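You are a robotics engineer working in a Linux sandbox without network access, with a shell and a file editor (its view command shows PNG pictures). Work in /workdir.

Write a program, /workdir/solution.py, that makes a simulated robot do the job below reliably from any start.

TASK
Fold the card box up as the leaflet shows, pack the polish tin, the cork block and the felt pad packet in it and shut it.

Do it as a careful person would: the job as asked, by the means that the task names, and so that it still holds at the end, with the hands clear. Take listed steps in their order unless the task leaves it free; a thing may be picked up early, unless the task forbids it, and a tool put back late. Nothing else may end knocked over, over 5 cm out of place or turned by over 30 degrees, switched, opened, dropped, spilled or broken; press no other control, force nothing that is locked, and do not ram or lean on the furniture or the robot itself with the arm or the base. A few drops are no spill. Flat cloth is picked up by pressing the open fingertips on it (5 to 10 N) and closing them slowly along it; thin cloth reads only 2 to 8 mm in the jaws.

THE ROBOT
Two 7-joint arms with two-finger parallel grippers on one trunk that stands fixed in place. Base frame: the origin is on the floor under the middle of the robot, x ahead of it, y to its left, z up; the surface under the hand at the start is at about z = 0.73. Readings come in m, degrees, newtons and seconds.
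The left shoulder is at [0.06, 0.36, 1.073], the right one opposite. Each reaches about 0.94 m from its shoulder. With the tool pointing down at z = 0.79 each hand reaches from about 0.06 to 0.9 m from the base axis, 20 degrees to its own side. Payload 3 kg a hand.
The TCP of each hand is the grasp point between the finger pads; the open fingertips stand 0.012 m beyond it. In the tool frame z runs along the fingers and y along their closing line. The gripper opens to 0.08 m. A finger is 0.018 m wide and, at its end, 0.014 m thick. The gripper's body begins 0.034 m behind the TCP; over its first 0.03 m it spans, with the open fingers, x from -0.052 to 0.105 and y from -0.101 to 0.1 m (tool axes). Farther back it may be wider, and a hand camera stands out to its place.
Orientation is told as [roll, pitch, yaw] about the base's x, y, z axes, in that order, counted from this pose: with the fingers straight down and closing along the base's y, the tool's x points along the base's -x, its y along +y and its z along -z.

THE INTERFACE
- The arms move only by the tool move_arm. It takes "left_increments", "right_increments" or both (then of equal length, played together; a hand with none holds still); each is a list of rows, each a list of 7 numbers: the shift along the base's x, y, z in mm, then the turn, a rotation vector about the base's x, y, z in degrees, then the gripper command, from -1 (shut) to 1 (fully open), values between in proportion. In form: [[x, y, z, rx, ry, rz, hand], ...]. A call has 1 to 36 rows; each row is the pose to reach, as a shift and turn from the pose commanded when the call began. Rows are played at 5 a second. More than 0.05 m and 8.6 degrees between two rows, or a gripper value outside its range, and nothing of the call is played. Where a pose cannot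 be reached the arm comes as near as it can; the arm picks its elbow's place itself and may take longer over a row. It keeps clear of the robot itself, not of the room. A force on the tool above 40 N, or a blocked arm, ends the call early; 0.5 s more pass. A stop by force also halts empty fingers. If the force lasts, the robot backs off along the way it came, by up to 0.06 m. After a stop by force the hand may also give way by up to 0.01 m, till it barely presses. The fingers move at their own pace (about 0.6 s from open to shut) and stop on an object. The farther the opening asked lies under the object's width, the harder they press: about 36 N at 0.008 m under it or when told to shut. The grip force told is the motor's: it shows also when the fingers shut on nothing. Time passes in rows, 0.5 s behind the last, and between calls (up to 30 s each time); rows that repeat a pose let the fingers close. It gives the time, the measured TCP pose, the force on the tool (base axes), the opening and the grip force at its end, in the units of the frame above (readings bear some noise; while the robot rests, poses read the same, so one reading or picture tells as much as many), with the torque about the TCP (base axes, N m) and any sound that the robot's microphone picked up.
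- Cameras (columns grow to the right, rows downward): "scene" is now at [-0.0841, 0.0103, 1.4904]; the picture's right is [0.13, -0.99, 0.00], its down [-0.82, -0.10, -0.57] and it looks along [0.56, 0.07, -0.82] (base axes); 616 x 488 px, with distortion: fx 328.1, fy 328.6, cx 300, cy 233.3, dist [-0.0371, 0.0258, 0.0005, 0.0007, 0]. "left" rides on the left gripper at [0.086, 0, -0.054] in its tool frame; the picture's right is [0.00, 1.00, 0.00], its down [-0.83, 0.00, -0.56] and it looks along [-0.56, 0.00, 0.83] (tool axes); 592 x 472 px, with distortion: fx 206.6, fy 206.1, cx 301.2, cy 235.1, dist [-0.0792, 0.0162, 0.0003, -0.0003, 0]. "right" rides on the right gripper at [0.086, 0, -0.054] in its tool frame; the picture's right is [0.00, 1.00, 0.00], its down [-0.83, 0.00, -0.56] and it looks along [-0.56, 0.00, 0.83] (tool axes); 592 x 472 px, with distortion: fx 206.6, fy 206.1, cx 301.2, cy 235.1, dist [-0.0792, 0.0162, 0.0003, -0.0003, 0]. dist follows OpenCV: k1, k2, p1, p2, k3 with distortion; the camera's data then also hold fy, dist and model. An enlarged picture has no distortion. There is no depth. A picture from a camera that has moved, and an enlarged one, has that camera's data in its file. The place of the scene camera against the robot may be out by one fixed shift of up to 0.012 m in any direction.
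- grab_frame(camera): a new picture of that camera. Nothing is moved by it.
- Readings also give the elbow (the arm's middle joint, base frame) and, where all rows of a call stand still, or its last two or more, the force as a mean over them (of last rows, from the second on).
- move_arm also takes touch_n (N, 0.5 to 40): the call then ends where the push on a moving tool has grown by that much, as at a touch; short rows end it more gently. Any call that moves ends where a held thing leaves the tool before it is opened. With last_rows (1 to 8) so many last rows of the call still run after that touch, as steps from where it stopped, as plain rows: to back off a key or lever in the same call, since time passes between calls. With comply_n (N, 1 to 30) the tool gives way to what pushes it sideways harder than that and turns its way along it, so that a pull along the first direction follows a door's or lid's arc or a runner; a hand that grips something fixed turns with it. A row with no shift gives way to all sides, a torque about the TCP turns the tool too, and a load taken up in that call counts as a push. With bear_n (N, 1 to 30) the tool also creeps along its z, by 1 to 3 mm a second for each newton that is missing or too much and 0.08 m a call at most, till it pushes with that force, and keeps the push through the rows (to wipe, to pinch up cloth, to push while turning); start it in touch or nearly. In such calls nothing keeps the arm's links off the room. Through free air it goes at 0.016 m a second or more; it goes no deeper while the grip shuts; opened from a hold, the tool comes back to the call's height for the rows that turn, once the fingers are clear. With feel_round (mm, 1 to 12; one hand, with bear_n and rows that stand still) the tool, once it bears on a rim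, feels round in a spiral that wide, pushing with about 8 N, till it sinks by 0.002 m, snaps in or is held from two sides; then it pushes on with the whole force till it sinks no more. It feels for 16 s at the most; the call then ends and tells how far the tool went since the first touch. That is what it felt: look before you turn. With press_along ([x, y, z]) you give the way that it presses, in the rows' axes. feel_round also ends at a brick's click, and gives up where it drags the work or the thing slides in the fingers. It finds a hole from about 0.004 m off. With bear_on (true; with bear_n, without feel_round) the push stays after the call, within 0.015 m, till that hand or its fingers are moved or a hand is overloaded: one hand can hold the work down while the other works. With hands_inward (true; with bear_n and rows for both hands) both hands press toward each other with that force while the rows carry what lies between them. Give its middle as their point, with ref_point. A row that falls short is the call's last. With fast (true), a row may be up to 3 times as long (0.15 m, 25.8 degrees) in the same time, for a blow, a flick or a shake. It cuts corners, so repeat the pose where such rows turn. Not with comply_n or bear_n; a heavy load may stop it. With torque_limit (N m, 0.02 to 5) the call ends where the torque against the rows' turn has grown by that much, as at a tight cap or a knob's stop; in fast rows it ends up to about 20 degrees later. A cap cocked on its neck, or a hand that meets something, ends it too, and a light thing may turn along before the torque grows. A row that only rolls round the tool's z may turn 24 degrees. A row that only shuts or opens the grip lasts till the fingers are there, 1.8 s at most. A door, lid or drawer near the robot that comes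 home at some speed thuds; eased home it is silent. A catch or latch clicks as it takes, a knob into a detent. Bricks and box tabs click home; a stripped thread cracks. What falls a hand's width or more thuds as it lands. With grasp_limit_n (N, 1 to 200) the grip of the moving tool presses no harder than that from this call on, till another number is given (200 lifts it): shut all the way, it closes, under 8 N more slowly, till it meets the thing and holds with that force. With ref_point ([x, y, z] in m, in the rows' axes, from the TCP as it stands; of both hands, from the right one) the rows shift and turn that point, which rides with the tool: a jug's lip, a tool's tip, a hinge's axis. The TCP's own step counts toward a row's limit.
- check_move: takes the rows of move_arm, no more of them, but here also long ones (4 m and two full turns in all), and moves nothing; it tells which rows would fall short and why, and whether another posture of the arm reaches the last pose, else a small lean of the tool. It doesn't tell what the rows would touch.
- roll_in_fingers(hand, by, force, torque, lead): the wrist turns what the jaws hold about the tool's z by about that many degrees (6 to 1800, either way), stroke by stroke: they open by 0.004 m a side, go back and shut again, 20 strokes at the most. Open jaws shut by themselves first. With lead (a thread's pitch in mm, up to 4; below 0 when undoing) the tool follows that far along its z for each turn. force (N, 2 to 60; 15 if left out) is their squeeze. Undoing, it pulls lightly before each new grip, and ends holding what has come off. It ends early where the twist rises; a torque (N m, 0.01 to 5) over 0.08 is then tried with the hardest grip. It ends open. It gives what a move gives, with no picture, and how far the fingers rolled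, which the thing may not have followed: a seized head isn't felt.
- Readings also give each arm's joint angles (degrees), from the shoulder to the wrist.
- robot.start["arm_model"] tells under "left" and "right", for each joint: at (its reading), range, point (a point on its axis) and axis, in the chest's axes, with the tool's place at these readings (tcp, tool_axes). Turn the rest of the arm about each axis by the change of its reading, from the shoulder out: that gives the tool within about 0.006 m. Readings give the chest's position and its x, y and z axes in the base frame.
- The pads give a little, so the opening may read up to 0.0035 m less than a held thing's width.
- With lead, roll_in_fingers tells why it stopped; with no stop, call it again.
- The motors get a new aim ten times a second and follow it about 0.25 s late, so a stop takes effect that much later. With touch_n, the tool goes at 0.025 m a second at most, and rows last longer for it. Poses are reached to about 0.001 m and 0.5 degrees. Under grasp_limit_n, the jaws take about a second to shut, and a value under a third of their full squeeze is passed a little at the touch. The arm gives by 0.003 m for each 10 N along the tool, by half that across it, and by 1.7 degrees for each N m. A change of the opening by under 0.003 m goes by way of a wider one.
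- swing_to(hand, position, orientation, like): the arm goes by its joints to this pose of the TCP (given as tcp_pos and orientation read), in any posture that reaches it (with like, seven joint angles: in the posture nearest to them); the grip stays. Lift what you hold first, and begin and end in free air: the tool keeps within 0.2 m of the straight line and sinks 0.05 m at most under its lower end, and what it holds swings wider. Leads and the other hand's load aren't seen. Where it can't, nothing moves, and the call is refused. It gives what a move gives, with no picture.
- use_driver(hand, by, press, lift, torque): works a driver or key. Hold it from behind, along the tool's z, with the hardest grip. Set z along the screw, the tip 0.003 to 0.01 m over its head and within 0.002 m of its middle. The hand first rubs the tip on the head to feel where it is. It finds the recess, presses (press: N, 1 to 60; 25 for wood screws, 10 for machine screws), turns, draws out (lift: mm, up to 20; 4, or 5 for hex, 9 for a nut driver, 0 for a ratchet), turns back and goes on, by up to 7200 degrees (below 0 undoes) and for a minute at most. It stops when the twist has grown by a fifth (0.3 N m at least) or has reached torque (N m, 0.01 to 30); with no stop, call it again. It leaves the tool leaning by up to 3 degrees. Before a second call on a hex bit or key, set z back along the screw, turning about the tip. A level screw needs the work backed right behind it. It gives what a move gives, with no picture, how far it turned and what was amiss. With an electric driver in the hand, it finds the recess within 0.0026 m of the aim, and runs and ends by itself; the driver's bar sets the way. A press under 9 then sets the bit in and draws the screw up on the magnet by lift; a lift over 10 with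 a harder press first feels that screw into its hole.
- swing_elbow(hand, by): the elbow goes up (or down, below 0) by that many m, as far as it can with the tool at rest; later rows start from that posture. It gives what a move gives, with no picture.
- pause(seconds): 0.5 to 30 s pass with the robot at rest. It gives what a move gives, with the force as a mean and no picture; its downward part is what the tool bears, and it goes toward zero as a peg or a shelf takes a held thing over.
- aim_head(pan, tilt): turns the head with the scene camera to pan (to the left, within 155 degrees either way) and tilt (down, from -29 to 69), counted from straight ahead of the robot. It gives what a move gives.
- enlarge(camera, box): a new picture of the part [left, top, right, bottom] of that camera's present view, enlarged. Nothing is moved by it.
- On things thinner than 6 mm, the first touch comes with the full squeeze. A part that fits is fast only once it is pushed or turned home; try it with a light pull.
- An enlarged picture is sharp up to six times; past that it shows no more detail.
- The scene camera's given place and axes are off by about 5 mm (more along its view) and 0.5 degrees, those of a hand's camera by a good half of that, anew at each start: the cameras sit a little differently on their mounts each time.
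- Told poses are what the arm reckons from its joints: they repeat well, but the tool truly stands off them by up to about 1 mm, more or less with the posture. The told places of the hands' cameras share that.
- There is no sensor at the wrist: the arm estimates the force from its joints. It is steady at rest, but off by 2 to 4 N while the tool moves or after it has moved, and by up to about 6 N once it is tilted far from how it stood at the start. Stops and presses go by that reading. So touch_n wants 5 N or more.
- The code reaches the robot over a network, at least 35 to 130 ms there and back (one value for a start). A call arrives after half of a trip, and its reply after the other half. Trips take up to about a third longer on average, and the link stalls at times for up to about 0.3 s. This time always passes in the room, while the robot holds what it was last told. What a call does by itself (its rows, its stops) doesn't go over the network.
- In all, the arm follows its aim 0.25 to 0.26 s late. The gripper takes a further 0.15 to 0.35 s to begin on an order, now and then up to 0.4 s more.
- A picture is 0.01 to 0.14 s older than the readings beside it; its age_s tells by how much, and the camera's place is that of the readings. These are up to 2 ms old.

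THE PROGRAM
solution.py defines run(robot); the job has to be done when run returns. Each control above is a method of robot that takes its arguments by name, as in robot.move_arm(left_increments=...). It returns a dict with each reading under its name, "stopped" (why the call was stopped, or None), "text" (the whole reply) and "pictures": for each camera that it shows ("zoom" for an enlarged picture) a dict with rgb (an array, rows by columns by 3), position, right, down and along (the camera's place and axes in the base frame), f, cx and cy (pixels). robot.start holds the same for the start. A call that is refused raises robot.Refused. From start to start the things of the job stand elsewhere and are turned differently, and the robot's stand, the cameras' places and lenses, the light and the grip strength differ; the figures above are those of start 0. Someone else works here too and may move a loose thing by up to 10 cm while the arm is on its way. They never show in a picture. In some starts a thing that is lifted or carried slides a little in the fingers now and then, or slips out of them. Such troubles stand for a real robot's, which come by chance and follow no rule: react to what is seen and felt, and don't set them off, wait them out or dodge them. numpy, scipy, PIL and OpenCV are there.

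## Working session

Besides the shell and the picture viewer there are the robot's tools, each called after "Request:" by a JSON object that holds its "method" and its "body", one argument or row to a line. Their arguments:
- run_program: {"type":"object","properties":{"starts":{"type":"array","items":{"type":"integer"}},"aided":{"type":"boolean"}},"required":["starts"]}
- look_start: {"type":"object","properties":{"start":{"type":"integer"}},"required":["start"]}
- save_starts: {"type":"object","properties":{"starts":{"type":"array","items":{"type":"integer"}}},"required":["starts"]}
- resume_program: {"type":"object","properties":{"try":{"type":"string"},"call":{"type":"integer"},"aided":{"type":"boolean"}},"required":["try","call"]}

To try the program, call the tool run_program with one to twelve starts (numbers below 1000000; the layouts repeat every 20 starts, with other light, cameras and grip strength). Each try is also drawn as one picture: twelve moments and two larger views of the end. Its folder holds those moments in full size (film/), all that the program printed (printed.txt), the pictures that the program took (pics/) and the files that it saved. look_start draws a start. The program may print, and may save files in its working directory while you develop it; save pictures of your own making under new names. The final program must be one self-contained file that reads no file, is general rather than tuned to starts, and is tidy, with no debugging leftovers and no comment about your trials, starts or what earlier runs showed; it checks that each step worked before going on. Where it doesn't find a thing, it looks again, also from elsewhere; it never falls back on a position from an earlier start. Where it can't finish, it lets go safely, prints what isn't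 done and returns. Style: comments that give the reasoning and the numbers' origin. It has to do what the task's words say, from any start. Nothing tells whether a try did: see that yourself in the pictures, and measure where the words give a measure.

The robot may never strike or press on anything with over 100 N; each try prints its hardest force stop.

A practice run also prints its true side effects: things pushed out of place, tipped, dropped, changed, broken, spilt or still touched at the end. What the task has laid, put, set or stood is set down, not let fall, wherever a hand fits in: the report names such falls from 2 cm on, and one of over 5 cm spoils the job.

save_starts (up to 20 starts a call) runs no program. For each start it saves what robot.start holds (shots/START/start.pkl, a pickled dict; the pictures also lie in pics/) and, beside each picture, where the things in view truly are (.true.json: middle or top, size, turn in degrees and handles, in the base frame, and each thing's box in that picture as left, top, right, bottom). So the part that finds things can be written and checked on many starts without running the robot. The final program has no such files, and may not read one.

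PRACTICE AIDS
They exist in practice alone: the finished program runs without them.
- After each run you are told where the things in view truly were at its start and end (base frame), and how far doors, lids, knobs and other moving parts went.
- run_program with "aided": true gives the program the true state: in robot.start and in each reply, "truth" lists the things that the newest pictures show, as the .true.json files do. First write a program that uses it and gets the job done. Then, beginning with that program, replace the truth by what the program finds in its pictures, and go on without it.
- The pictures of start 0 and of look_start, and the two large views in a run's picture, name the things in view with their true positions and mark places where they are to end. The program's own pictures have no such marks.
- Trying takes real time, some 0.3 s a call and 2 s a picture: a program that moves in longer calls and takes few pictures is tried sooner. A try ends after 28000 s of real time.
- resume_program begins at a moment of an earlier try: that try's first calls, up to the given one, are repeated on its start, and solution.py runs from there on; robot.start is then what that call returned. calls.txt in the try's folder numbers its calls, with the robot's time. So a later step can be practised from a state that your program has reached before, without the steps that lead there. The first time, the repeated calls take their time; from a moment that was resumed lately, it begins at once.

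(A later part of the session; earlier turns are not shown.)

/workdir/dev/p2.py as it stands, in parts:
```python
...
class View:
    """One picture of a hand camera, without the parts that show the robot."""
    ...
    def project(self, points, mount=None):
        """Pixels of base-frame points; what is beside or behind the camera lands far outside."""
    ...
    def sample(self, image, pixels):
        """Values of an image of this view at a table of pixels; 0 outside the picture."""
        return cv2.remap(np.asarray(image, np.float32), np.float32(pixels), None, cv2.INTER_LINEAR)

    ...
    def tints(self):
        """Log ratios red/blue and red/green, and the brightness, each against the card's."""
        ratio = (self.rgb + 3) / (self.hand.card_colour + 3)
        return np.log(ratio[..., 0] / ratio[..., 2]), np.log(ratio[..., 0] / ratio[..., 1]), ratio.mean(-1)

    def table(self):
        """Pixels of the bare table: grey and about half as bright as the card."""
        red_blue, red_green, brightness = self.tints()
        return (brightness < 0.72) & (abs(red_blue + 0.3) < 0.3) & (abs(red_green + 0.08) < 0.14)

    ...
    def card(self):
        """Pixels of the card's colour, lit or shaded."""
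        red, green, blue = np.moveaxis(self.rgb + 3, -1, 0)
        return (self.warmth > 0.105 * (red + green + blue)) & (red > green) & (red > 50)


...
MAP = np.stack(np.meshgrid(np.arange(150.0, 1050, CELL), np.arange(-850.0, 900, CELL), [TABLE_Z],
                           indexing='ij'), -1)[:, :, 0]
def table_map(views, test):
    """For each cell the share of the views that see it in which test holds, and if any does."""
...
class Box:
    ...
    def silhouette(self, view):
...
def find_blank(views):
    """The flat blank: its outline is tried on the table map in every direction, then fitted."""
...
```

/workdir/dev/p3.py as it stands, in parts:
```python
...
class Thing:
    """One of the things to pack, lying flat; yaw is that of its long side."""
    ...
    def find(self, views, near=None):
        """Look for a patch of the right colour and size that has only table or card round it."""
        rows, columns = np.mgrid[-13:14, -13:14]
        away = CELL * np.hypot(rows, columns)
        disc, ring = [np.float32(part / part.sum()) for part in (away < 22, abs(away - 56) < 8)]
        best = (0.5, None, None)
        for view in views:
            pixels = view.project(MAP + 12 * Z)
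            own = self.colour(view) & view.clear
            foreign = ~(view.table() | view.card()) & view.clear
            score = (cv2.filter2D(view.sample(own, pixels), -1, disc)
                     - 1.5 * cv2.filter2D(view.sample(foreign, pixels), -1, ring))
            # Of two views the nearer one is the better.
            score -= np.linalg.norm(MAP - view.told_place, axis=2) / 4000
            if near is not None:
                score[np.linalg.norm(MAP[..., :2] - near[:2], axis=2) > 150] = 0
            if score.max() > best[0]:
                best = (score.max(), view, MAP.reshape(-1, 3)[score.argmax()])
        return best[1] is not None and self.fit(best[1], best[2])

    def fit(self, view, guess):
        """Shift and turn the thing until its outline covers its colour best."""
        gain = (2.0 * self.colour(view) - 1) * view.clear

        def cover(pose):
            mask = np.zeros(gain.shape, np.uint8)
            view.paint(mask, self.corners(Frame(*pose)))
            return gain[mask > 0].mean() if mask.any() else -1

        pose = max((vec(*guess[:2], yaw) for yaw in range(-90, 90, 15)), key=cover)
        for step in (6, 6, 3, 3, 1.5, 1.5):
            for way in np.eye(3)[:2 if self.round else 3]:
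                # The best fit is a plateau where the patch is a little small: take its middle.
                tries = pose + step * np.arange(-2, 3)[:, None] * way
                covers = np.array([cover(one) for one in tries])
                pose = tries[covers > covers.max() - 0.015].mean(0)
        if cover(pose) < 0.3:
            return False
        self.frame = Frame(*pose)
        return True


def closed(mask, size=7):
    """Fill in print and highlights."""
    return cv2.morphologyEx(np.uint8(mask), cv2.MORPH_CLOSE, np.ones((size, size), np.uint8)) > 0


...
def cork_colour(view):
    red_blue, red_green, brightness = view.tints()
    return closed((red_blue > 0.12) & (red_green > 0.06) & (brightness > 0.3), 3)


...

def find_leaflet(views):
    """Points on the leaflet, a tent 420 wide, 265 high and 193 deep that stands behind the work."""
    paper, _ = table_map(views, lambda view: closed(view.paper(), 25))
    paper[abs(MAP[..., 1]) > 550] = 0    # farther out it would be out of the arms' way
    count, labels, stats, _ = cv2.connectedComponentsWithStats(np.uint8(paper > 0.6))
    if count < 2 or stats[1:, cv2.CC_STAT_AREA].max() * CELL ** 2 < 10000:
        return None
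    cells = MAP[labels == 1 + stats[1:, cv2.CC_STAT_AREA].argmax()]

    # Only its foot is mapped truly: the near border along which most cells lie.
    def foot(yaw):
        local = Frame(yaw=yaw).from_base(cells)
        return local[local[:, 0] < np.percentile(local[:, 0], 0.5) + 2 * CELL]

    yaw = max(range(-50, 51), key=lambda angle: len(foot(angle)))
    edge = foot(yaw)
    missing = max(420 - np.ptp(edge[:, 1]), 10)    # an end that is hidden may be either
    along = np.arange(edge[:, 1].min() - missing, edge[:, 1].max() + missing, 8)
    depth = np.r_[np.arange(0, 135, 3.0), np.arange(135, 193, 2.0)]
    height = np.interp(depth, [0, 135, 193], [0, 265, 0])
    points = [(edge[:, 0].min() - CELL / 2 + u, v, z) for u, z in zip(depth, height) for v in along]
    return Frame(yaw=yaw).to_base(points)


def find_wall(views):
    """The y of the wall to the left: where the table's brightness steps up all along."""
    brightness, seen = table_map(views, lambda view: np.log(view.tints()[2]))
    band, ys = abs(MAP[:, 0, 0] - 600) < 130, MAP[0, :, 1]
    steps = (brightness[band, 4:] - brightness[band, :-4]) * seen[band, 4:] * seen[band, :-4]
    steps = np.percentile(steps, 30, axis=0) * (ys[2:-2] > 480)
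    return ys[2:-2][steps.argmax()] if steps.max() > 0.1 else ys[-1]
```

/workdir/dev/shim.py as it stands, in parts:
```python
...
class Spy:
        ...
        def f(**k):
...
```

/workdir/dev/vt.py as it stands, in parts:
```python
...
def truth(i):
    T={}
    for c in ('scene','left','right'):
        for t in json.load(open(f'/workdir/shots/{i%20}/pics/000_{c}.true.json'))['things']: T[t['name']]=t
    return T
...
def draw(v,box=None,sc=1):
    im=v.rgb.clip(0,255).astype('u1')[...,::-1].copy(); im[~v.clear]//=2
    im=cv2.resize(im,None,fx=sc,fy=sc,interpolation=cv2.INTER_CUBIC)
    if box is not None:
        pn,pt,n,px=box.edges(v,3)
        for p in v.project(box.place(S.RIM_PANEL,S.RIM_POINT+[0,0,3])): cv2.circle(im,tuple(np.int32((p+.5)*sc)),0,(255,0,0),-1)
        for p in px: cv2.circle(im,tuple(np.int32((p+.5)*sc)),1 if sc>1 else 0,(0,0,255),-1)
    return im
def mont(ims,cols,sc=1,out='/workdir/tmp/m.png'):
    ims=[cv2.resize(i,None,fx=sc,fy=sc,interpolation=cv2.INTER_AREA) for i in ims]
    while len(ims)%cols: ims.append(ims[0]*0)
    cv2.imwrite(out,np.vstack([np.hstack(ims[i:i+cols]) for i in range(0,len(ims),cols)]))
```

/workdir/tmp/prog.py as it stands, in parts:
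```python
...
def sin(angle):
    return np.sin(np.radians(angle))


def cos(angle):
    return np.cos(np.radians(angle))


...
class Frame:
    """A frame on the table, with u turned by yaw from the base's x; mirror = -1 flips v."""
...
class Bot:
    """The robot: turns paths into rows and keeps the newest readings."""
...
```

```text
truly, at the start (base frame, m): card box middle [0.583, -0.083, 0.731], turned -11.0 degrees; polish tin middle [0.458, -0.388, 0.74], turned -171.0 degrees; card box inside top [0.584, -0.081, 0.733], turned -11.0 degrees; cork block middle [0.392, -0.18, 0.739], turned 84.0 degrees; felt pad packet middle [0.63, 0.411, 0.74], turned -66.0 degrees; card box lid middle [0.626, 0.139, 0.731], turned to 0.0 degrees (shut 90.0, open 0.0); card box lid flap middle [0.645, 0.244, 0.731], turned to 0.0 degrees (shut 90.0, open 0.0); card box left lid wing middle [0.527, 0.161, 0.731], turned to 0.0 degrees (shut 90.0, open 0.0); card box right lid wing middle [0.725, 0.124, 0.731], turned to 0.0 degrees (shut 90.0, open 0.0); card box back wall middle [0.605, 0.031, 0.731], turned to 0.0 degrees (shut 90.0, open 0.0); card box left back ear middle [0.496, 0.051, 0.731], turned to 0.0 degrees (shut 90.0, open 0.0); leaflet middle [0.86, 0.164, 0.863], turned -73.0 degrees; card box right back ear middle [0.713, 0.01, 0.731], turned to 0.0 degrees (shut 90.0, open 0.0); card box inner wall middle [0.552, -0.25, 0.731], turned to 0.0 degrees (shut 90.0, open 0.0); card box wall top middle [0.557, -0.224, 0.731], turned to 0.0 degrees (shut 90.0, open 0.0); card box right front ear middle [0.67, -0.219, 0.732], turned to -0.0 degrees (shut 90.0, open 0.0)
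truly, at the end (base frame, m): card box middle [0.583, -0.083, 0.731], turned -11.0 degrees; polish tin middle [0.458, -0.388, 0.74], turned -171.0 degrees; card box inside top [0.584, -0.081, 0.733], turned -11.0 degrees; cork block middle [0.392, -0.18, 0.739], turned 84.0 degrees; felt pad packet middle [0.63, 0.411, 0.74], turned -66.0 degrees; card box inner wall middle [0.552, -0.25, 0.731], turned to 0.0 degrees (shut 90.0, open 0.0); card box wall top middle [0.557, -0.224, 0.731], turned to 0.0 degrees (shut 90.0, open 0.0); card box front wall middle [0.562, -0.197, 0.731], turned to 0.0 degrees (shut 90.0, open 0.0); card box lid flap middle [0.645, 0.244, 0.731], turned to 0.0 degrees (shut 90.0, open 0.0); card box left lid wing middle [0.527, 0.161, 0.731], turned to 0.0 degrees (shut 90.0, open 0.0); card box right front ear middle [0.67, -0.219, 0.732], turned to -0.0 degrees (shut 90.0, open 0.0); card box lid middle [0.626, 0.139, 0.731], turned to 0.0 degrees (shut 90.0, open 0.0); card box left front ear middle [0.453, -0.178, 0.731], turned to 0.0 degrees (shut 90.0, open 0.0); leaflet middle [0.86, 0.164, 0.863], turned -73.0 degrees; card box right side middle [0.692, -0.103, 0.731], turned to -0.0 degrees (shut 90.0, open 0.0); card box right lid wing middle [0.725, 0.124, 0.731], turned to 0.0 degrees (shut 90.0, open 0.0)
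truly, parts that move: card box lid turns from 90 (shut) to 0 (open) degrees: 0 at the start, 0 to 0 on the way, 0 at the end; card box lid flap turns from 90 (shut) to 0 (open) degrees: 0 at the start, 0 to 0 on the way, 0 at the end; card box left lid wing turns from 90 (shut) to 0 (open) degrees: 0 at the start, 0 to 0 on the way, 0 at the end; card box right lid wing turns from 90 (shut) to 0 (open) degrees: 0 at the start, 0 to 0 on the way, 0 at the end; card box back wall turns from 90 (shut) to 0 (open) degrees: 0 at the start, 0 to 0 on the way, 0 at the end; card box left back ear turns from 90 (shut) to 0 (open) degrees: 0 at the start, 0 to 0 on the way, 0 at the end; card box right back ear turns from 90 (shut) to 0 (open) degrees: 0 at the start, 0 to 0 on the way, 0 at the end; card box inner wall turns from 90 (shut) to 0 (open) degrees: 0 at the start, 0 to 0 on the way, 0 at the end
9.152748107910156 Wed Dec 23 14:00:14 2026

start 10: the program ran to its end; ended at 12 s after 16 calls; force stops 0; side effects: none; picture: runs/032_start10/film.png
truly, at the start (base frame, m): card box middle [0.698, -0.103, 0.731], turned 28.0 degrees; polish tin middle [0.643, -0.447, 0.74], turned -117.0 degrees; card box inside top [0.697, -0.101, 0.733], turned 28.0 degrees; cork block middle [0.519, -0.258, 0.739], turned 85.0 degrees; felt pad packet middle [0.642, 0.358, 0.74], turned -94.0 degrees; card box right lid wing middle [0.677, 0.147, 0.731], turned to 0.0 degrees (shut 90.0, open 0.0); card box lid flap middle [0.54, 0.19, 0.731], turned to 0.0 degrees (shut 90.0, open 0.0); card box lid middle [0.59, 0.096, 0.731], turned to 0.0 degrees (shut 90.0, open 0.0); card box right back ear middle [0.74, 0.051, 0.731], turned to 0.0 degrees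 (shut 90.0, open 0.0); card box back wall middle [0.643, -0.001, 0.731], turned to -0.0 degrees (shut 90.0, open 0.0); card box left front ear middle [0.656, -0.259, 0.731], turned to -0.0 degrees (shut 90.0, open 0.0); card box left lid wing middle [0.5, 0.051, 0.731], turned to 0.0 degrees (shut 90.0, open 0.0); card box left side middle [0.6, -0.155, 0.731], turned to 0.0 degrees (shut 90.0, open 0.0); card box left back ear middle [0.546, -0.054, 0.731], turned to 0.0 degrees (shut 90.0, open 0.0); card box right side middle [0.795, -0.05, 0.731], turned to 0.0 degrees (shut 90.0, open 0.0); card box front wall middle [0.753, -0.205, 0.731], turned to -0.0 degrees (shut 90.0, open 0.0)
truly, at the end (base frame, m): card box middle [0.698, -0.103, 0.731], turned 28.0 degrees; polish tin middle [0.643, -0.447, 0.74], turned -117.0 degrees; card box inside top [0.697, -0.101, 0.733], turned 28.0 degrees; cork block middle [0.519, -0.258, 0.739], turned 85.0 degrees; felt pad packet middle [0.642, 0.358, 0.74], turned -94.0 degrees; card box lid flap middle [0.54, 0.19, 0.731], turned to 0.0 degrees (shut 90.0, open 0.0); card box left front ear middle [0.656, -0.259, 0.731], turned to -0.0 degrees (shut 90.0, open 0.0); card box left side middle [0.6, -0.155, 0.731], turned to 0.0 degrees (shut 90.0, open 0.0); card box right lid wing middle [0.677, 0.147, 0.731], turned to 0.0 degrees (shut 90.0, open 0.0); card box lid middle [0.59, 0.096, 0.731], turned to 0.0 degrees (shut 90.0, open 0.0); card box front wall middle [0.753, -0.205, 0.731], turned to -0.0 degrees (shut 90.0, open 0.0); card box wall top middle [0.766, -0.229, 0.731], turned to -0.0 degrees (shut 90.0, open 0.0); card box left back ear middle [0.546, -0.054, 0.731], turned to 0.0 degrees (shut 90.0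, open 0.0); card box inner wall middle [0.778, -0.253, 0.731], turned to 0.0 degrees (shut 90.0, open 0.0); card box left lid wing middle [0.5, 0.051, 0.731], turned to 0.0 degrees (shut 90.0, open 0.0); card box back wall middle [0.643, -0.001, 0.731], turned to -0.0 degrees (shut 90.0, open 0.0)
truly, parts that move: card box right lid wing turns from 90 (shut) to 0 (open) degrees: 0 at the start, 0 to 0 on the way, 0 at the end; card box lid flap turns from 90 (shut) to 0 (open) degrees: 0 at the start, 0 to 0 on the way, 0 at the end; card box lid turns from 90 (shut) to 0 (open) degrees: 0 at the start, 0 to 0 on the way, 0 at the end; card box right back ear turns from 90 (shut) to 0 (open) degrees: 0 at the start, 0 to 0 on the way, 0 at the end; card box back wall turns from 90 (shut) to 0 (open) degrees: -0 at the start, -0 to -0 on the way, -0 at the end; card box left front ear turns from 90 (shut) to 0 (open) degrees: -0 at the start, -0 to -0 on the way, -0 at the end; card box left lid wing turns from 90 (shut) to 0 (open) degrees: 0 at the start, 0 to 0 on the way, 0 at the end; card box left side turns from 90 (shut) to 0 (open) degrees: 0 at the start, 0 to 0 on the way, 0 at the end
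9.060079336166382 Wed Dec 23 14:01:02 2026

start 13: the program ran to its end; ended at 14 s after 16 calls; force stops 0; side effects: none; picture: runs/032_start13/film.png
truly, at the start (base frame, m): card box middle [0.551, 0.177, 0.731], turned -46.0 degrees; polish tin middle [0.5, -0.187, 0.74], turned -35.0 degrees; card box inside top [0.553, 0.178, 0.733], turned -46.0 degrees; cork block middle [0.62, -0.238, 0.739], turned -67.0 degrees; felt pad packet middle [0.574, 0.555, 0.74], turned -102.0 degrees; card box left back ear middle [0.556, 0.336, 0.731], turned to 0.0 degrees (shut 90.0, open 0.0); card box right front ear middle [0.545, 0.015, 0.731], turned to -0.0 degrees (shut 90.0, open 0.0); card box left lid wing middle [0.645, 0.409, 0.731], turned to 0.0 degrees (shut 90.0, open 0.0); card box left side middle [0.474, 0.256, 0.731], turned to 0.0 degrees (shut 90.0, open 0.0); card box inner wall middle [0.43, 0.058, 0.731], turned to -0.0 degrees (shut 90.0, open 0.0); card box back wall middle [0.634, 0.258, 0.731], turned to -0.0 degrees (shut 90.0, open 0.0); card box wall top middle [0.449, 0.076, 0.731], turned to -0.0 degrees (shut 90.0, open 0.0); card box front wall middle [0.469, 0.096, 0.731], turned to -0.0 degrees (shut 90.0, open 0.0); card box lid middle [0.713, 0.335, 0.731], turned to 0.0 degrees (shut 90.0, open 0.0); card box right side middle [0.629, 0.098, 0.731], turned to 0.0 degrees (shut 90.0, open 0.0); card box left front ear middle [0.39, 0.173, 0.731], turned to -0.0 degrees (shut 90.0, open 0.0)
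truly, at the end (base frame, m): card box middle [0.551, 0.177, 0.731], turned -46.0 degrees; polish tin middle [0.5, -0.187, 0.74], turned -35.0 degrees; card box inside top [0.553, 0.178, 0.733], turned -46.0 degrees; cork block middle [0.62, -0.238, 0.739], turned -67.0 degrees; felt pad packet middle [0.574, 0.555, 0.74], turned -102.0 degrees; card box back wall middle [0.634, 0.258, 0.731], turned to -0.0 degrees (shut 90.0, open 0.0); card box left back ear middle [0.556, 0.336, 0.731], turned to 0.0 degrees (shut 90.0, open 0.0); card box left side middle [0.474, 0.256, 0.731], turned to 0.0 degrees (shut 90.0, open 0.0); card box lid middle [0.713, 0.335, 0.731], turned to 0.0 degrees (shut 90.0, open 0.0); card box right back ear middle [0.711, 0.178, 0.732], turned to 0.0 degrees (shut 90.0, open 0.0); card box left lid wing middle [0.645, 0.409, 0.731], turned to 0.0 degrees (shut 90.0, open 0.0); card box right side middle [0.629, 0.098, 0.731], turned to 0.0 degrees (shut 90.0, open 0.0); card box front wall middle [0.469, 0.096, 0.731], turned to -0.0 degrees (shut 90.0, open 0.0); card box left front ear middle [0.39, 0.173, 0.731], turned to -0.0 degrees (shut 90.0, open 0.0); card box right lid wing middle [0.786, 0.265, 0.731], turned to 0.0 degrees (shut 90.0, open 0.0); card box wall top middle [0.449, 0.076, 0.731], turned to -0.0 degrees (shut 90.0, open 0.0)
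truly, parts that move: card box left back ear turns from 90 (shut) to 0 (open) degrees: 0 at the start, 0 to 0 on the way, 0 at the end; card box right front ear turns from 90 (shut) to 0 (open) degrees: -0 at the start, -0 to -0 on the way, -0 at the end; card box left lid wing turns from 90 (shut) to 0 (open) degrees: 0 at the start, 0 to 0 on the way, 0 at the end; card box left side turns from 90 (shut) to 0 (open) degrees: 0 at the start, 0 to 0 on the way, 0 at the end; card box inner wall turns from 90 (shut) to 0 (open) degrees: -0 at the start, -0 to -0 on the way, -0 at the end; card box back wall turns from 90 (shut) to 0 (open) degrees: -0 at the start, -0 to -0 on the way, -0 at the end; card box wall top turns from 90 (shut) to 0 (open) degrees: -0 at the start, -0 to -0 on the way, -0 at the end; card box front wall turns from 90 (shut) to 0 (open) degrees: -0 at the start, -0 to -0 on the way, -0 at the end
9.780388832092285 Wed Dec 23 14:00:15 2026

start 14: the program ran to its end; ended at 11 s after 16 calls; force stops 0; side effects: none; picture: runs/032_start14/film.png
truly, at the start (base frame, m): card box middle [0.585, -0.096, 0.731], turned 18.0 degrees; polish tin middle [0.547, -0.355, 0.74], turned 42.0 degrees; card box inside top [0.585, -0.095, 0.733], turned 18.0 degrees; cork block middle [0.601, -0.5, 0.739], turned 160.0 degrees; felt pad packet middle [0.622, 0.309, 0.74], turned 10.0 degrees; card box inner wall middle [0.638, -0.258, 0.731], turned to 0.0 degrees (shut 90.0, open 0.0); card box left front ear middle [0.516, -0.242, 0.731], turned to -0.0 degrees (shut 90.0, open 0.0); card box wall top middle [0.629, -0.233, 0.731], turned to -0.0 degrees (shut 90.0, open 0.0); card box front wall middle [0.621, -0.207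, 0.731], turned to -0.0 degrees (shut 90.0, open 0.0); card box back wall middle [0.55, 0.014, 0.731], turned to -0.0 degrees (shut 90.0, open 0.0); card box right back ear middle [0.655, 0.047, 0.731], turned to 0.0 degrees (shut 90.0, open 0.0); card box lid middle [0.516, 0.119, 0.731], turned to -0.0 degrees (shut 90.0, open 0.0); card box right lid wing middle [0.611, 0.153, 0.731], turned to 0.0 degrees (shut 90.0, open 0.0); card box left back ear middle [0.445, -0.021, 0.731], turned to 0.0 degrees (shut 90.0, open 0.0); card box right side middle [0.691, -0.062, 0.731], turned to 0.0 degrees (shut 90.0, open 0.0); card box left lid wing middle [0.419, 0.091, 0.731], turned to 0.0 degrees (shut 90.0, open 0.0)
truly, at the end (base frame, m): card box middle [0.585, -0.096, 0.731], turned 18.0 degrees; polish tin middle [0.547, -0.355, 0.74], turned 42.0 degrees; card box inside top [0.585, -0.095, 0.733], turned 18.0 degrees; cork block middle [0.601, -0.5, 0.739], turned 160.0 degrees; felt pad packet middle [0.622, 0.309, 0.74], turned 10.0 degrees; card box left front ear middle [0.516, -0.242, 0.731], turned to -0.0 degrees (shut 90.0, open 0.0); card box wall top middle [0.629, -0.233, 0.731], turned to -0.0 degrees (shut 90.0, open 0.0); card box inner wall middle [0.638, -0.258, 0.731], turned to 0.0 degrees (shut 90.0, open 0.0); card box front wall middle [0.621, -0.207, 0.731], turned to -0.0 degrees (shut 90.0, open 0.0); card box lid flap middle [0.483, 0.22, 0.731], turned to 0.0 degrees (shut 90.0, open 0.0); card box right lid wing middle [0.611, 0.153, 0.731], turned to 0.0 degrees (shut 90.0, open 0.0); card box lid middle [0.516, 0.119, 0.731], turned to -0.0 degrees (shut 90.0, open 0.0); card box left side middle [0.48, -0.13, 0.731], turned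 to 0.0 degrees (shut 90.0, open 0.0); card box right front ear middle [0.727, -0.174, 0.731], turned to -0.0 degrees (shut 90.0, open 0.0); card box left lid wing middle [0.419, 0.091, 0.731], turned to 0.0 degrees (shut 90.0, open 0.0); card box right back ear middle [0.655, 0.047, 0.731], turned to 0.0 degrees (shut 90.0, open 0.0)
truly, parts that move: card box inner wall turns from 90 (shut) to 0 (open) degrees: 0 at the start, 0 to 0 on the way, 0 at the end; card box left front ear turns from 90 (shut) to 0 (open) degrees: -0 at the start, -0 to -0 on the way, -0 at the end; card box wall top turns from 90 (shut) to 0 (open) degrees: -0 at the start, -0 to -0 on the way, -0 at the end; card box front wall turns from 90 (shut) to 0 (open) degrees: -0 at the start, -0 to -0 on the way, -0 at the end; card box back wall turns from 90 (shut) to 0 (open) degrees: -0 at the start, -0 to -0 on the way, -0 at the end; card box right back ear turns from 90 (shut) to 0 (open) degrees: 0 at the start, 0 to 0 on the way, 0 at the end; card box lid turns from 90 (shut) to 0 (open) degrees: -0 at the start, -0 to -0 on the way, -0 at the end; card box right lid wing turns from 90 (shut) to 0 (open) degrees: 0 at the start, 0 to 0 on the way, 0 at the end
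8.275590896606445 Wed Dec 23 14:01:01 2026

start 15: the program ran to its end; ended at 11 s after 16 calls; force stops 0; side effects: none; picture: runs/032_start15/film.png
truly, at the start (base frame, m): card box middle [0.655, -0.027, 0.731], turned -2.0 degrees; polish tin middle [0.492, -0.199, 0.74], turned 37.0 degrees; card box inside top [0.655, -0.025, 0.733], turned -2.0 degrees; cork block middle [0.659, -0.299, 0.739], turned -94.0 degrees; felt pad packet middle [0.797, 0.466, 0.74], turned -39.0 degrees; card box left lid wing middle [0.562, 0.205, 0.731], turned to 0.0 degrees (shut 90.0, open 0.0); card box left front ear middle [0.541, -0.141, 0.731], turned to -0.0 degrees (shut 90.0, open 0.0); card box inner wall middle [0.649, -0.197, 0.731], turned to 0.0 degrees (shut 90.0, open 0.0); card box left back ear middle [0.548, 0.092, 0.731], turned to 0.0 degrees (shut 90.0, open 0.0); card box wall top middle [0.65, -0.17, 0.731], turned to -0.0 degrees (shut 90.0, open 0.0); card box lid middle [0.662, 0.199, 0.731], turned to 0.0 degrees (shut 90.0, open 0.0); card box front wall middle [0.651, -0.143, 0.731], turned to -0.0 degrees (shut 90.0, open 0.0); card box lid flap middle [0.666, 0.305, 0.731], turned to 0.0 degrees (shut 90.0, open 0.0); card box left side middle [0.544, -0.024, 0.731], turned to 0.0 degrees (shut 90.0, open 0.0); card box back wall middle [0.659, 0.089, 0.731], turned to -0.0 degrees (shut 90.0, open 0.0); card box right lid wing middle [0.763, 0.199, 0.731], turned to 0.0 degrees (shut 90.0, open 0.0)
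truly, at the end (base frame, m): card box middle [0.655, -0.027, 0.731], turned -2.0 degrees; polish tin middle [0.492, -0.199, 0.74], turned 37.0 degrees; card box inside top [0.655, -0.025, 0.733], turned -2.0 degrees; cork block middle [0.659, -0.299, 0.739], turned -94.0 degrees; felt pad packet middle [0.797, 0.466, 0.74], turned -39.0 degrees; card box left lid wing middle [0.562, 0.205, 0.731], turned to 0.0 degrees (shut 90.0, open 0.0); card box inner wall middle [0.649, -0.197, 0.731], turned to 0.0 degrees (shut 90.0, open 0.0); card box lid flap middle [0.666, 0.305, 0.731], turned to 0.0 degrees (shut 90.0, open 0.0); card box lid middle [0.662, 0.199, 0.731], turned to 0.0 degrees (shut 90.0, open 0.0); card box wall top middle [0.65, -0.17, 0.731], turned to -0.0 degrees (shut 90.0, open 0.0); card box left front ear middle [0.541, -0.141, 0.731], turned to -0.0 degrees (shut 90.0, open 0.0); card box front wall middle [0.651, -0.143, 0.731], turned to -0.0 degrees (shut 90.0, open 0.0); card box left back ear middle [0.548, 0.092, 0.731], turned to 0.0 degrees (shut 90.0, open 0.0); card box back wall middle [0.659, 0.089, 0.731], turned to -0.0 degrees (shut 90.0, open 0.0); card box right lid wing middle [0.763, 0.199, 0.731], turned to 0.0 degrees (shut 90.0, open 0.0); card box right front ear middle [0.761, -0.148, 0.731], turned to -0.0 degrees (shut 90.0, open 0.0)
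truly, parts that move: card box left lid wing turns from 90 (shut) to 0 (open) degrees: 0 at the start, 0 to 0 on the way, 0 at the end; card box left front ear turns from 90 (shut) to 0 (open) degrees: -0 at the start, -0 to -0 on the way, -0 at the end; card box inner wall turns from 90 (shut) to 0 (open) degrees: 0 at the start, 0 to 0 on the way, 0 at the end; card box left back ear turns from 90 (shut) to 0 (open) degrees: 0 at the start, 0 to 0 on the way, 0 at the end; card box wall top turns from 90 (shut) to 0 (open) degrees: -0 at the start, -0 to -0 on the way, -0 at the end; card box lid turns from 90 (shut) to 0 (open) degrees: 0 at the start, 0 to 0 on the way, 0 at the end; card box front wall turns from 90 (shut) to 0 (open) degrees: -0 at the start, -0 to -0 on the way, -0 at the end; card box lid flap turns from 90 (shut) to 0 (open) degrees: 0 at the start, 0 to 0 on the way, 0 at the end
7.6823954582214355 Wed Dec 23 14:00:38 2026

start 16: the program ran to its end; ended at 12 s after 16 calls; force stops 0; side effects: none; picture: runs/032_start16/film.png
truly, at the start (base frame, m): card box middle [0.634, -0.103, 0.731], turned 35.0 degrees; polish tin middle [0.512, -0.365, 0.74], turned 27.0 degrees; card box inside top [0.633, -0.102, 0.733], turned 35.0 degrees; cork block middle [0.742, -0.363, 0.739], turned -115.0 degrees; felt pad packet middle [0.676, 0.331, 0.74], turned 121.0 degrees; card box left lid wing middle [0.42, 0.027, 0.731], turned to 0.0 degrees (shut 90.0, open 0.0); card box left front ear middle [0.612, -0.263, 0.731], turned to -0.0 degrees (shut 90.0, open 0.0); card box lid middle [0.504, 0.082, 0.731], turned to -0.0 degrees (shut 90.0, open 0.0); card box lid flap middle [0.443, 0.169, 0.731], turned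 to 0.0 degrees (shut 90.0, open 0.0); card box left back ear middle [0.478, -0.072, 0.731], turned to 0.0 degrees (shut 90.0, open 0.0); card box left side middle [0.544, -0.167, 0.731], turned to 0.0 degrees (shut 90.0, open 0.0); card box back wall middle [0.568, -0.008, 0.731], turned to -0.0 degrees (shut 90.0, open 0.0); card box right lid wing middle [0.585, 0.143, 0.731], turned to 0.0 degrees (shut 90.0, open 0.0); card box wall top middle [0.717, -0.22, 0.731], turned to -0.0 degrees (shut 90.0, open 0.0); card box inner wall middle [0.732, -0.242, 0.731], turned to 0.0 degrees (shut 90.0, open 0.0); card box front wall middle [0.701, -0.198, 0.731], turned to -0.0 degrees (shut 90.0, open 0.0)
truly, at the end (base frame, m): card box middle [0.634, -0.103, 0.731], turned 35.0 degrees; polish tin middle [0.512, -0.365, 0.74], turned 27.0 degrees; card box inside top [0.633, -0.102, 0.733], turned 35.0 degrees; cork block middle [0.742, -0.363, 0.739], turned -115.0 degrees; felt pad packet middle [0.676, 0.331, 0.74], turned 121.0 degrees; card box left front ear middle [0.612, -0.263, 0.731], turned to -0.0 degrees (shut 90.0, open 0.0); card box left side middle [0.544, -0.167, 0.731], turned to 0.0 degrees (shut 90.0, open 0.0); card box right lid wing middle [0.585, 0.143, 0.731], turned to 0.0 degrees (shut 90.0, open 0.0); card box front wall middle [0.701, -0.198, 0.731], turned to -0.0 degrees (shut 90.0, open 0.0); card box wall top middle [0.717, -0.22, 0.731], turned to -0.0 degrees (shut 90.0, open 0.0); card box lid flap middle [0.443, 0.169, 0.731], turned to 0.0 degrees (shut 90.0, open 0.0); card box inner wall middle [0.732, -0.242, 0.731], turned to 0.0 degrees (shut 90.0, open 0.0); card box lid middle [0.504, 0.082, 0.731], turned to -0.0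 degrees (shut 90.0, open 0.0); card box left back ear middle [0.478, -0.072, 0.731], turned to 0.0 degrees (shut 90.0, open 0.0); card box right back ear middle [0.658, 0.055, 0.731], turned to 0.0 degrees (shut 90.0, open 0.0); card box back wall middle [0.568, -0.008, 0.731], turned to -0.0 degrees (shut 90.0, open 0.0)
truly, parts that move: card box left lid wing turns from 90 (shut) to 0 (open) degrees: 0 at the start, 0 to 0 on the way, 0 at the end; card box left front ear turns from 90 (shut) to 0 (open) degrees: -0 at the start, -0 to -0 on the way, -0 at the end; card box lid turns from 90 (shut) to 0 (open) degrees: -0 at the start, -0 to -0 on the way, -0 at the end; card box lid flap turns from 90 (shut) to 0 (open) degrees: 0 at the start, 0 to 0 on the way, 0 at the end; card box left back ear turns from 90 (shut) to 0 (open) degrees: 0 at the start, 0 to 0 on the way, 0 at the end; card box left side turns from 90 (shut) to 0 (open) degrees: 0 at the start, 0 to 0 on the way, 0 at the end; card box back wall turns from 90 (shut) to 0 (open) degrees: -0 at the start, -0 to -0 on the way, -0 at the end; card box right lid wing turns from 90 (shut) to 0 (open) degrees: 0 at the start, 0 to 0 on the way, 0 at the end
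8.981224775314331 Wed Dec 23 14:01:02 2026
```

```bash
cd /workdir; ls runs | tail -13; ls runs/$(ls runs | tail -1); cat runs/$(ls runs | tail -1)/log.txt | head -8
```

```text
031_start18
032_start0
032_start1
032_start10
032_start13
032_start14
032_start15
032_start16
032_start2
032_start3
032_start5
032_start6
032_start8
calls.txt
film
film.png
log.txt
pics
printed.txt
solution.py
v002.pkl
v003.pkl
v005.pkl
v006.pkl
1 2s move  L(400,231,379.3) R(400,-230,379.0) F -2,1,0|0,0,-1  box=583,-83,y-11,t0 poli=458,-388,740,y-171,t0 cork=392,-180,739,y84,t0 felt=630,411,740,y-66,t0
2 2s grab  
3 2s grab  
4 4s move  L(569,260,361.3) R(568,-259,361.0) F 0,1,1|0,0,0  
5 4s grab  
6 4s grab  
7 6s move  L(570,260,379.9) F 0,-2,1|-2,0,-1  
8 7s move  L(570,260,359.8) F 0,0,1|-2,-1,0  
```

```bash
cd /workdir
cat >> dev/vt.py <<'E'
class Replay:
    """views of a run folder"""
    def __init__(s,d):
        s.d=d if '/' in d else glob.glob('/workdir/runs/'+d)[0]; s.files=sorted(glob.glob(s.d+'/v*.pkl'),key=lambda f:int(f.split('/v')[-1][:-4])); s.bot=None
    def view(s,f):
        if isinstance(f,int): f=s.d+'/v%03d.pkl'%f
        r=pickle.load(open(f,'rb')); r['pic']['rgb']=cv2.imdecode(r['pic']['rgb'],1)
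        if s.bot is None:
            st=dict(r['reply']); st['arm_model']=r['model'] or pickle.load(open('/workdir/shots/18/start.pkl','rb'))['arm_model']; s.bot=S.Bot(types.SimpleNamespace(start=st))
        s.bot.reply=r['reply']; v=S.View(getattr(s.bot,r['cam']),r['pic']); v.truth={t['name']:t for t in r['truth'] or []}; v.n=f.split('/v')[-1][:-4]; return v
    def views(s,n=None): return [s.view(f) for f in s.files[:n]]
E
python3 - <<'E'
s=open('/workdir/dev/p3.py').read()
s=s.replace('''def find_leaflet(''','''def learn_colours(views, box):
    """Note the card's colour in each camera, from pixels that are not overexposed."""
    for hand in {view.hand for view in views}:
        pixels = np.vstack([view.rgb[(cv2.erode(box.silhouette(view), np.ones((7, 7))) > 0) & view.clear]
                            for view in views if view.hand is hand])
        sound = pixels[pixels[:, 0] <= max(245, np.percentile(pixels[:, 0], 15))]
        tint = np.median(sound / sound[:, 2:], axis=0)
        hand.card_colour = np.float32(tint * np.median(pixels[:, 2]))


def find_leaflet(''')
open('/workdir/dev/p3.py','w').write(s)
E
cat > tmp/t3.py <<'E'
import sys; sys.path.insert(0,'dev')
from vt import *
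ims=[]
for i in (0,1,2,3,5,6,8,10,13,14,15,16):
    R=Replay('032_start%d'%i); vs=R.views(); T={}
    for v in vs: T.update(v.truth)
    T.update(truth(i)); t=time.time(); b=S.find_blank(vs); S.learn_colours(vs,b); f=b.frame
    o='%d box %s'%(i,np.array([f.x,f.y])-np.array(T['card box']['centre'][:2])*1000)
    for th in (S.Thing('cork block',(70,44,19),S.cork_colour),S.Thing('polish tin',(54,54,20),S.tin_colour),S.Thing('felt pad packet',(66,46,20),S.packet_colour)):
        if th.find(vs): o+=' %s %s %.0f'%(th.name[:4],np.array([th.frame.x,th.frame.y])-np.array(T[th.name]['centre'][:2])*1000,0 if th.round else (th.frame.yaw-T[th.name]['yaw']+90)%180-90)
        else: o+=' NO '+th.name
    L=S.find_leaflet(vs); w=S.find_wall(vs); foot=L[L[:,2]<731]; foot=foot[[0,-1]]
    o+=' wall %d foot %s'%(w,foot[:,:2].round().ravel())
    if 'leaflet' in T:
        l=T['leaflet']; a=np.radians(l['yaw']); c=np.array(l['centre'][:2])*1000; d=np.array([np.cos(a),np.sin(a)]); n=np.array([-d[1],d[0]]); o+=' true %s'%np.r_[c-96*n+210*d,c-96*n-210*d].round()
    print(o,'%.1fs'%(time.time()-t))
    im=np.dstack([S.table_map(vs,lambda v:v.rgb[...,k])[0] for k in (2,1,0)]).astype('u1')
    for p in L[L[:,2]<731]: cv2.circle(im,(int((p[1]+850)/5),int((p[0]-150)/5)),0,(0,0,255),-1)
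    cv2.line(im,(int((w+850)/5),0),(int((w+850)/5),180),(255,0,0)); im=im[::-1,::-1].copy(); cv2.putText(im,str(i),(3,15),0,.5,(0,255,255)); ims.append(im)
mont(ims,3,1.3)
E
python3 tmp/t3.py
```

```text
0 box [ 0.4 -1.5] cork [-0.2  0.2] 0 poli [ 2.5 -6. ] 0 felt [ 4.8 -2. ] -0 wall 645 foot [660. -37. 794. 373.] true [665. -29. 788. 373.] 0.9s
1 box [ 0.9 -4.9] NO cork block poli [ 7.8 -5.8] 0 felt [3.2 2.2] 2 wall 705 foot [ 845. -194.  868.  245.] 0.9s
2 box [-1.5  2.3] NO cork block NO polish tin felt [-1.5  4.5] 0 wall 755 foot [ 898. -211.  860.  219.] 0.9s
3 box [ 3.3 -0.4] cork [ 5.5 -1.5] 20 NO polish tin felt [4.  4.2] -4 wall 705 foot [ 845. -157.  944.  272.] 0.9s
5 box [-4.9 -6.8] cork [ 0.2 -4. ] 1 poli [ 0.  -6.8] 0 felt [-5.8  0. ] -0 wall 600 foot [ 683. -171.  653.  268.] true [ 688. -156.  659.  263.] 0.9s
6 box [-1.3 -2.6] cork [ 2.8 -0.8] 5 poli [ 0.8 -1. ] 0 felt [-3.5 -0.5] 0 wall 650 foot [ 807. -164.  659.  242.] true [ 805. -153.  661.  242.] 1.0s
8 box [ 2.  -0.7] cork [ 3. -2.] 0 poli [ 1.2 -2. ] 0 felt [ 8.  -1.5] 2 wall 645 foot [831. -73. 712. 342.] true [830. -65. 707. 337.] 1.0s
10 box [-2.2 -1.5] cork [-2. -1.] 7 poli [ 0.8 -7.5] 0 felt [1.  1.5] 4 wall 650 foot [ 895. -231.  857.  207.] 1.0s
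13 box [-0.7 -1. ] NO cork block poli [ 1.5 -2.2] 0 felt [-1.8  0. ] -2 wall 750 foot [ 729. -154.  820.  276.] 1.0s
14 box [-0.6 -2.8] cork [ 6.  -0.2] -10 poli [ 8.  -4.5] 0 felt [-3.5 -4. ] 0 wall 595 foot [ 855. -366.  810.   64.] 1.0s
15 box [1.6 1.3] cork [5.5 1.5] 3 poli [ 3.  -2.5] 0 felt [4.5 2. ] 0 wall 600 foot [ 821. -366.  798.   74.] 1.0s
16 box [-1.7 -1. ] cork [ 0.2 -6.8] 1 poli [-0.5 -5. ] 0 felt [-1.5  2. ] 0 wall 650 foot [ 903. -127.  784.  288.] 1.0s
```

View /workdir/tmp/m.png

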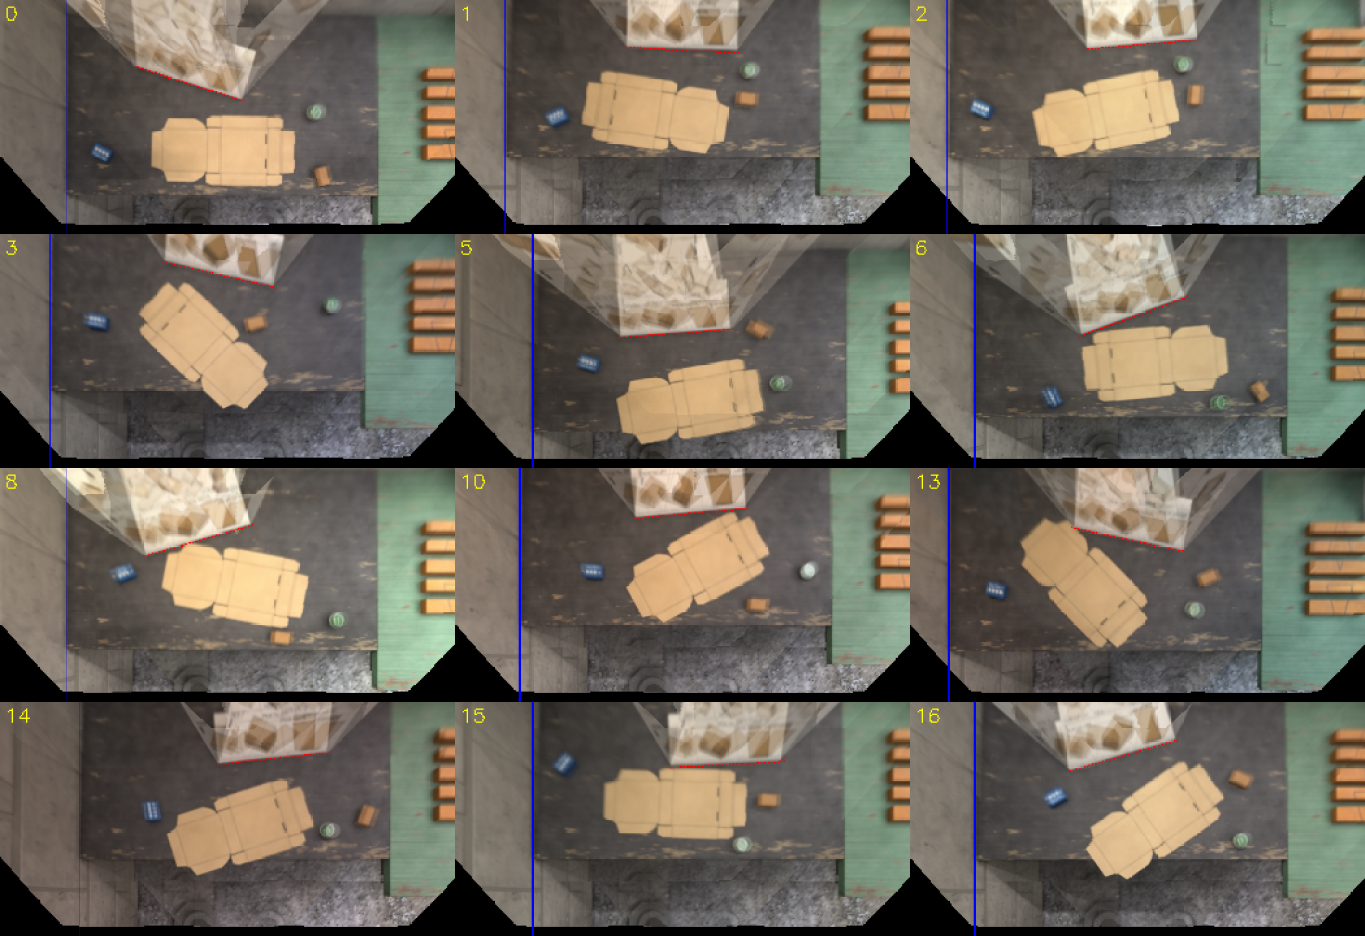

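```bash
cd /workdir; cat > tmp/t4.py <<'E'
import sys; sys.path.insert(0,'dev')
from vt import *
ims=[]
for i,n,col in ((1,'cork block',S.cork_colour),(13,'cork block',S.cork_colour),(3,'cork block',S.cork_colour),(2,'polish tin',S.tin_colour),(3,'polish tin',S.tin_colour)):
    R=Replay('032_start%d'%i); vs=R.views(); T=truth(i); b=S.find_blank(vs); S.learn_colours(vs,b)
    for v in vs[1::2]:
        x,y=v.project(np.array(T[n]['centre'])*1000).round().astype(int); sl=np.s_[y-25:y+25,x-25:x+25]
        rb,rg,L=v.tints(); print(i,n,'%.2f %.2f %.2f'%tuple(np.median(a[y-3:y+4,x-3:x+4]) for a in(rb,rg,L)),v.hand.card_colour)
        o=np.zeros(v.rgb.shape,'u1'); o[...,2]=col(v)*255; o[...,0]=~(v.table()|v.card())*255
        ims+=[cv2.resize(a[sl],None,fx=3,fy=3,interpolation=0) for a in(draw(v),o)]
mont(ims,8)
E
python3 tmp/t4.py
```

```text
1 cork block 0.16 0.09 0.83 [198.3 163.5 119. ]
1 cork block 0.17 0.10 0.82 [198.3 163.5 119. ]
13 cork block 0.14 0.09 0.79 [191.3 164.9 123.4]
13 cork block 0.14 0.09 0.84 [191.3 164.9 123.4]
3 cork block 0.19 0.11 0.74 [231.9 192.  149.6]
3 cork block 0.21 0.11 0.79 [231.9 192.  149.6]
2 polish tin -0.40 -0.40 0.72 [215.9 185.1 136.6]
2 polish tin -0.37 -0.40 0.74 [215.9 185.1 136.6]
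3 polish tin -0.43 -0.42 0.56 [231.9 192.  149.6]
3 polish tin -0.46 -0.45 0.65 [231.9 192.  149.6]
```

View /workdir/tmp/m.png

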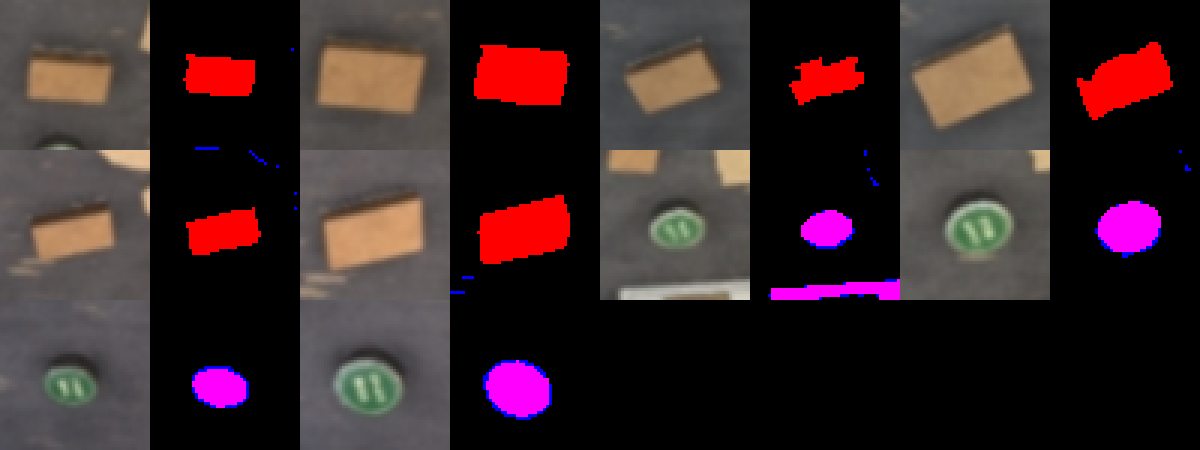

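```bash
cd /workdir; python3 - <<'E'
s=open('dev/p3.py').read()
a=s.index("        best = (0.5, None, None)"); b=s.index("    def fit(self")
s=s[:a]+'''        found = []
        for view in views:
            pixels, own = view.project(MAP + 12 * Z), self.colour(view)
            foreign = ~(view.table() | view.card()) & view.clear
            score = (cv2.filter2D(view.sample(own & view.clear, pixels), -1, disc)
                     - 1.5 * cv2.filter2D(view.sample(foreign, pixels), -1, ring))
            if near is not None:
                score[np.linalg.norm(MAP[..., :2] - near[:2], axis=2) > 150] = 0
            if score.max() > 0.55:
                guess = MAP.reshape(-1, 3)[score.argmax()]
                cover, frame = self.fit(view, own, guess)
                if cover > 0.3:    # of two good views the nearer one is the better
                    found.append((score.max() + cover - np.linalg.norm(guess - view.told_place) / 1000, frame))
        if found:
            self.frame = max(found, key=lambda one: one[0])[1]
        return bool(found)

'''+s[b:]
s=s.replace('''    def fit(self, view, guess):
        """Shift and turn the thing until its outline covers its colour best."""
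        gain = (2.0 * self.colour(view) - 1) * view.clear
''','''    def fit(self, view, own, guess):
        """Shift and turn the thing until its outline covers the pixels of its own colour best."""
        gain = (2.0 * own - 1) * view.clear
''').replace('''        if cover(pose) < 0.3:
            return False
        self.frame = Frame(*pose)
        return True
''','''        return cover(pose), Frame(*pose)
''').replace("closed((red_blue > 0.12) & (red_green > 0.06) & (brightness > 0.3), 3)","closed((red_blue + 2 * red_green > 0.17) & (brightness > 0.12), 3)")
open('dev/p3.py','w').write(s)
E
sed -i 's/^    L=S.find_leaflet/    print(o); continue\n    L=S.find_leaflet/; s/^mont.*//' tmp/t3.py; python3 tmp/t3.py
```

```text
0 box [ 0.4 -1.5] cork [-7.  -2.8] -2 poli [ 1.8 -5.8] 0 felt [ 4.2 -2.8] 1
1 box [ 0.9 -4.9] cork [ 1.8 -4. ] 6 poli [ 7.8 -5.8] 0 felt [3.2 2.2] 2
2 box [-1.5  2.3] cork [  46. -559.] -41 NO polish tin felt [-1.5  4.5] 0
3 box [ 3.3 -0.4] cork [  15.  -745.5] -10 NO polish tin felt [4.  4.2] -4
5 box [-4.9 -6.8] cork [-1.  -4.2] -0 poli [ 0.8 -5.8] 0 felt [-5.8  0. ] -0
6 box [-1.3 -2.6] cork [ 2.  -0.8] 1 poli [ 0.5 -3. ] 0 felt [-3.  -1.2] 0
8 box [ 2.  -0.7] cork [ 1.8 -2.2] 0 poli [ 1.5 -3.2] 0 felt [ 8.  -1.5] 2
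10 box [-2.2 -1.5] cork [-2.8 -0.5] 1 poli [ 2.2 -9.5] 0 felt [1.  1.5] 4
13 box [-0.7 -1. ] cork [ 3.8 -2. ] 0 poli [ 1.5 -2.2] 0 felt [-1.8  0. ] -2
14 box [-0.6 -2.8] cork [ 4.8 -0.2] -7 poli [ 4.2 -1.5] 0 felt [-3.5 -4. ] 0
15 box [1.6 1.3] cork [ 2.5 -0.8] -1 poli [ 3.  -2.5] 0 felt [4.5 2. ] 0
16 box [-1.7 -1. ] cork [ -44.5 -454. ] 43 poli [-0.5 -4. ] 0 felt [-1.5  2. ] 0
```

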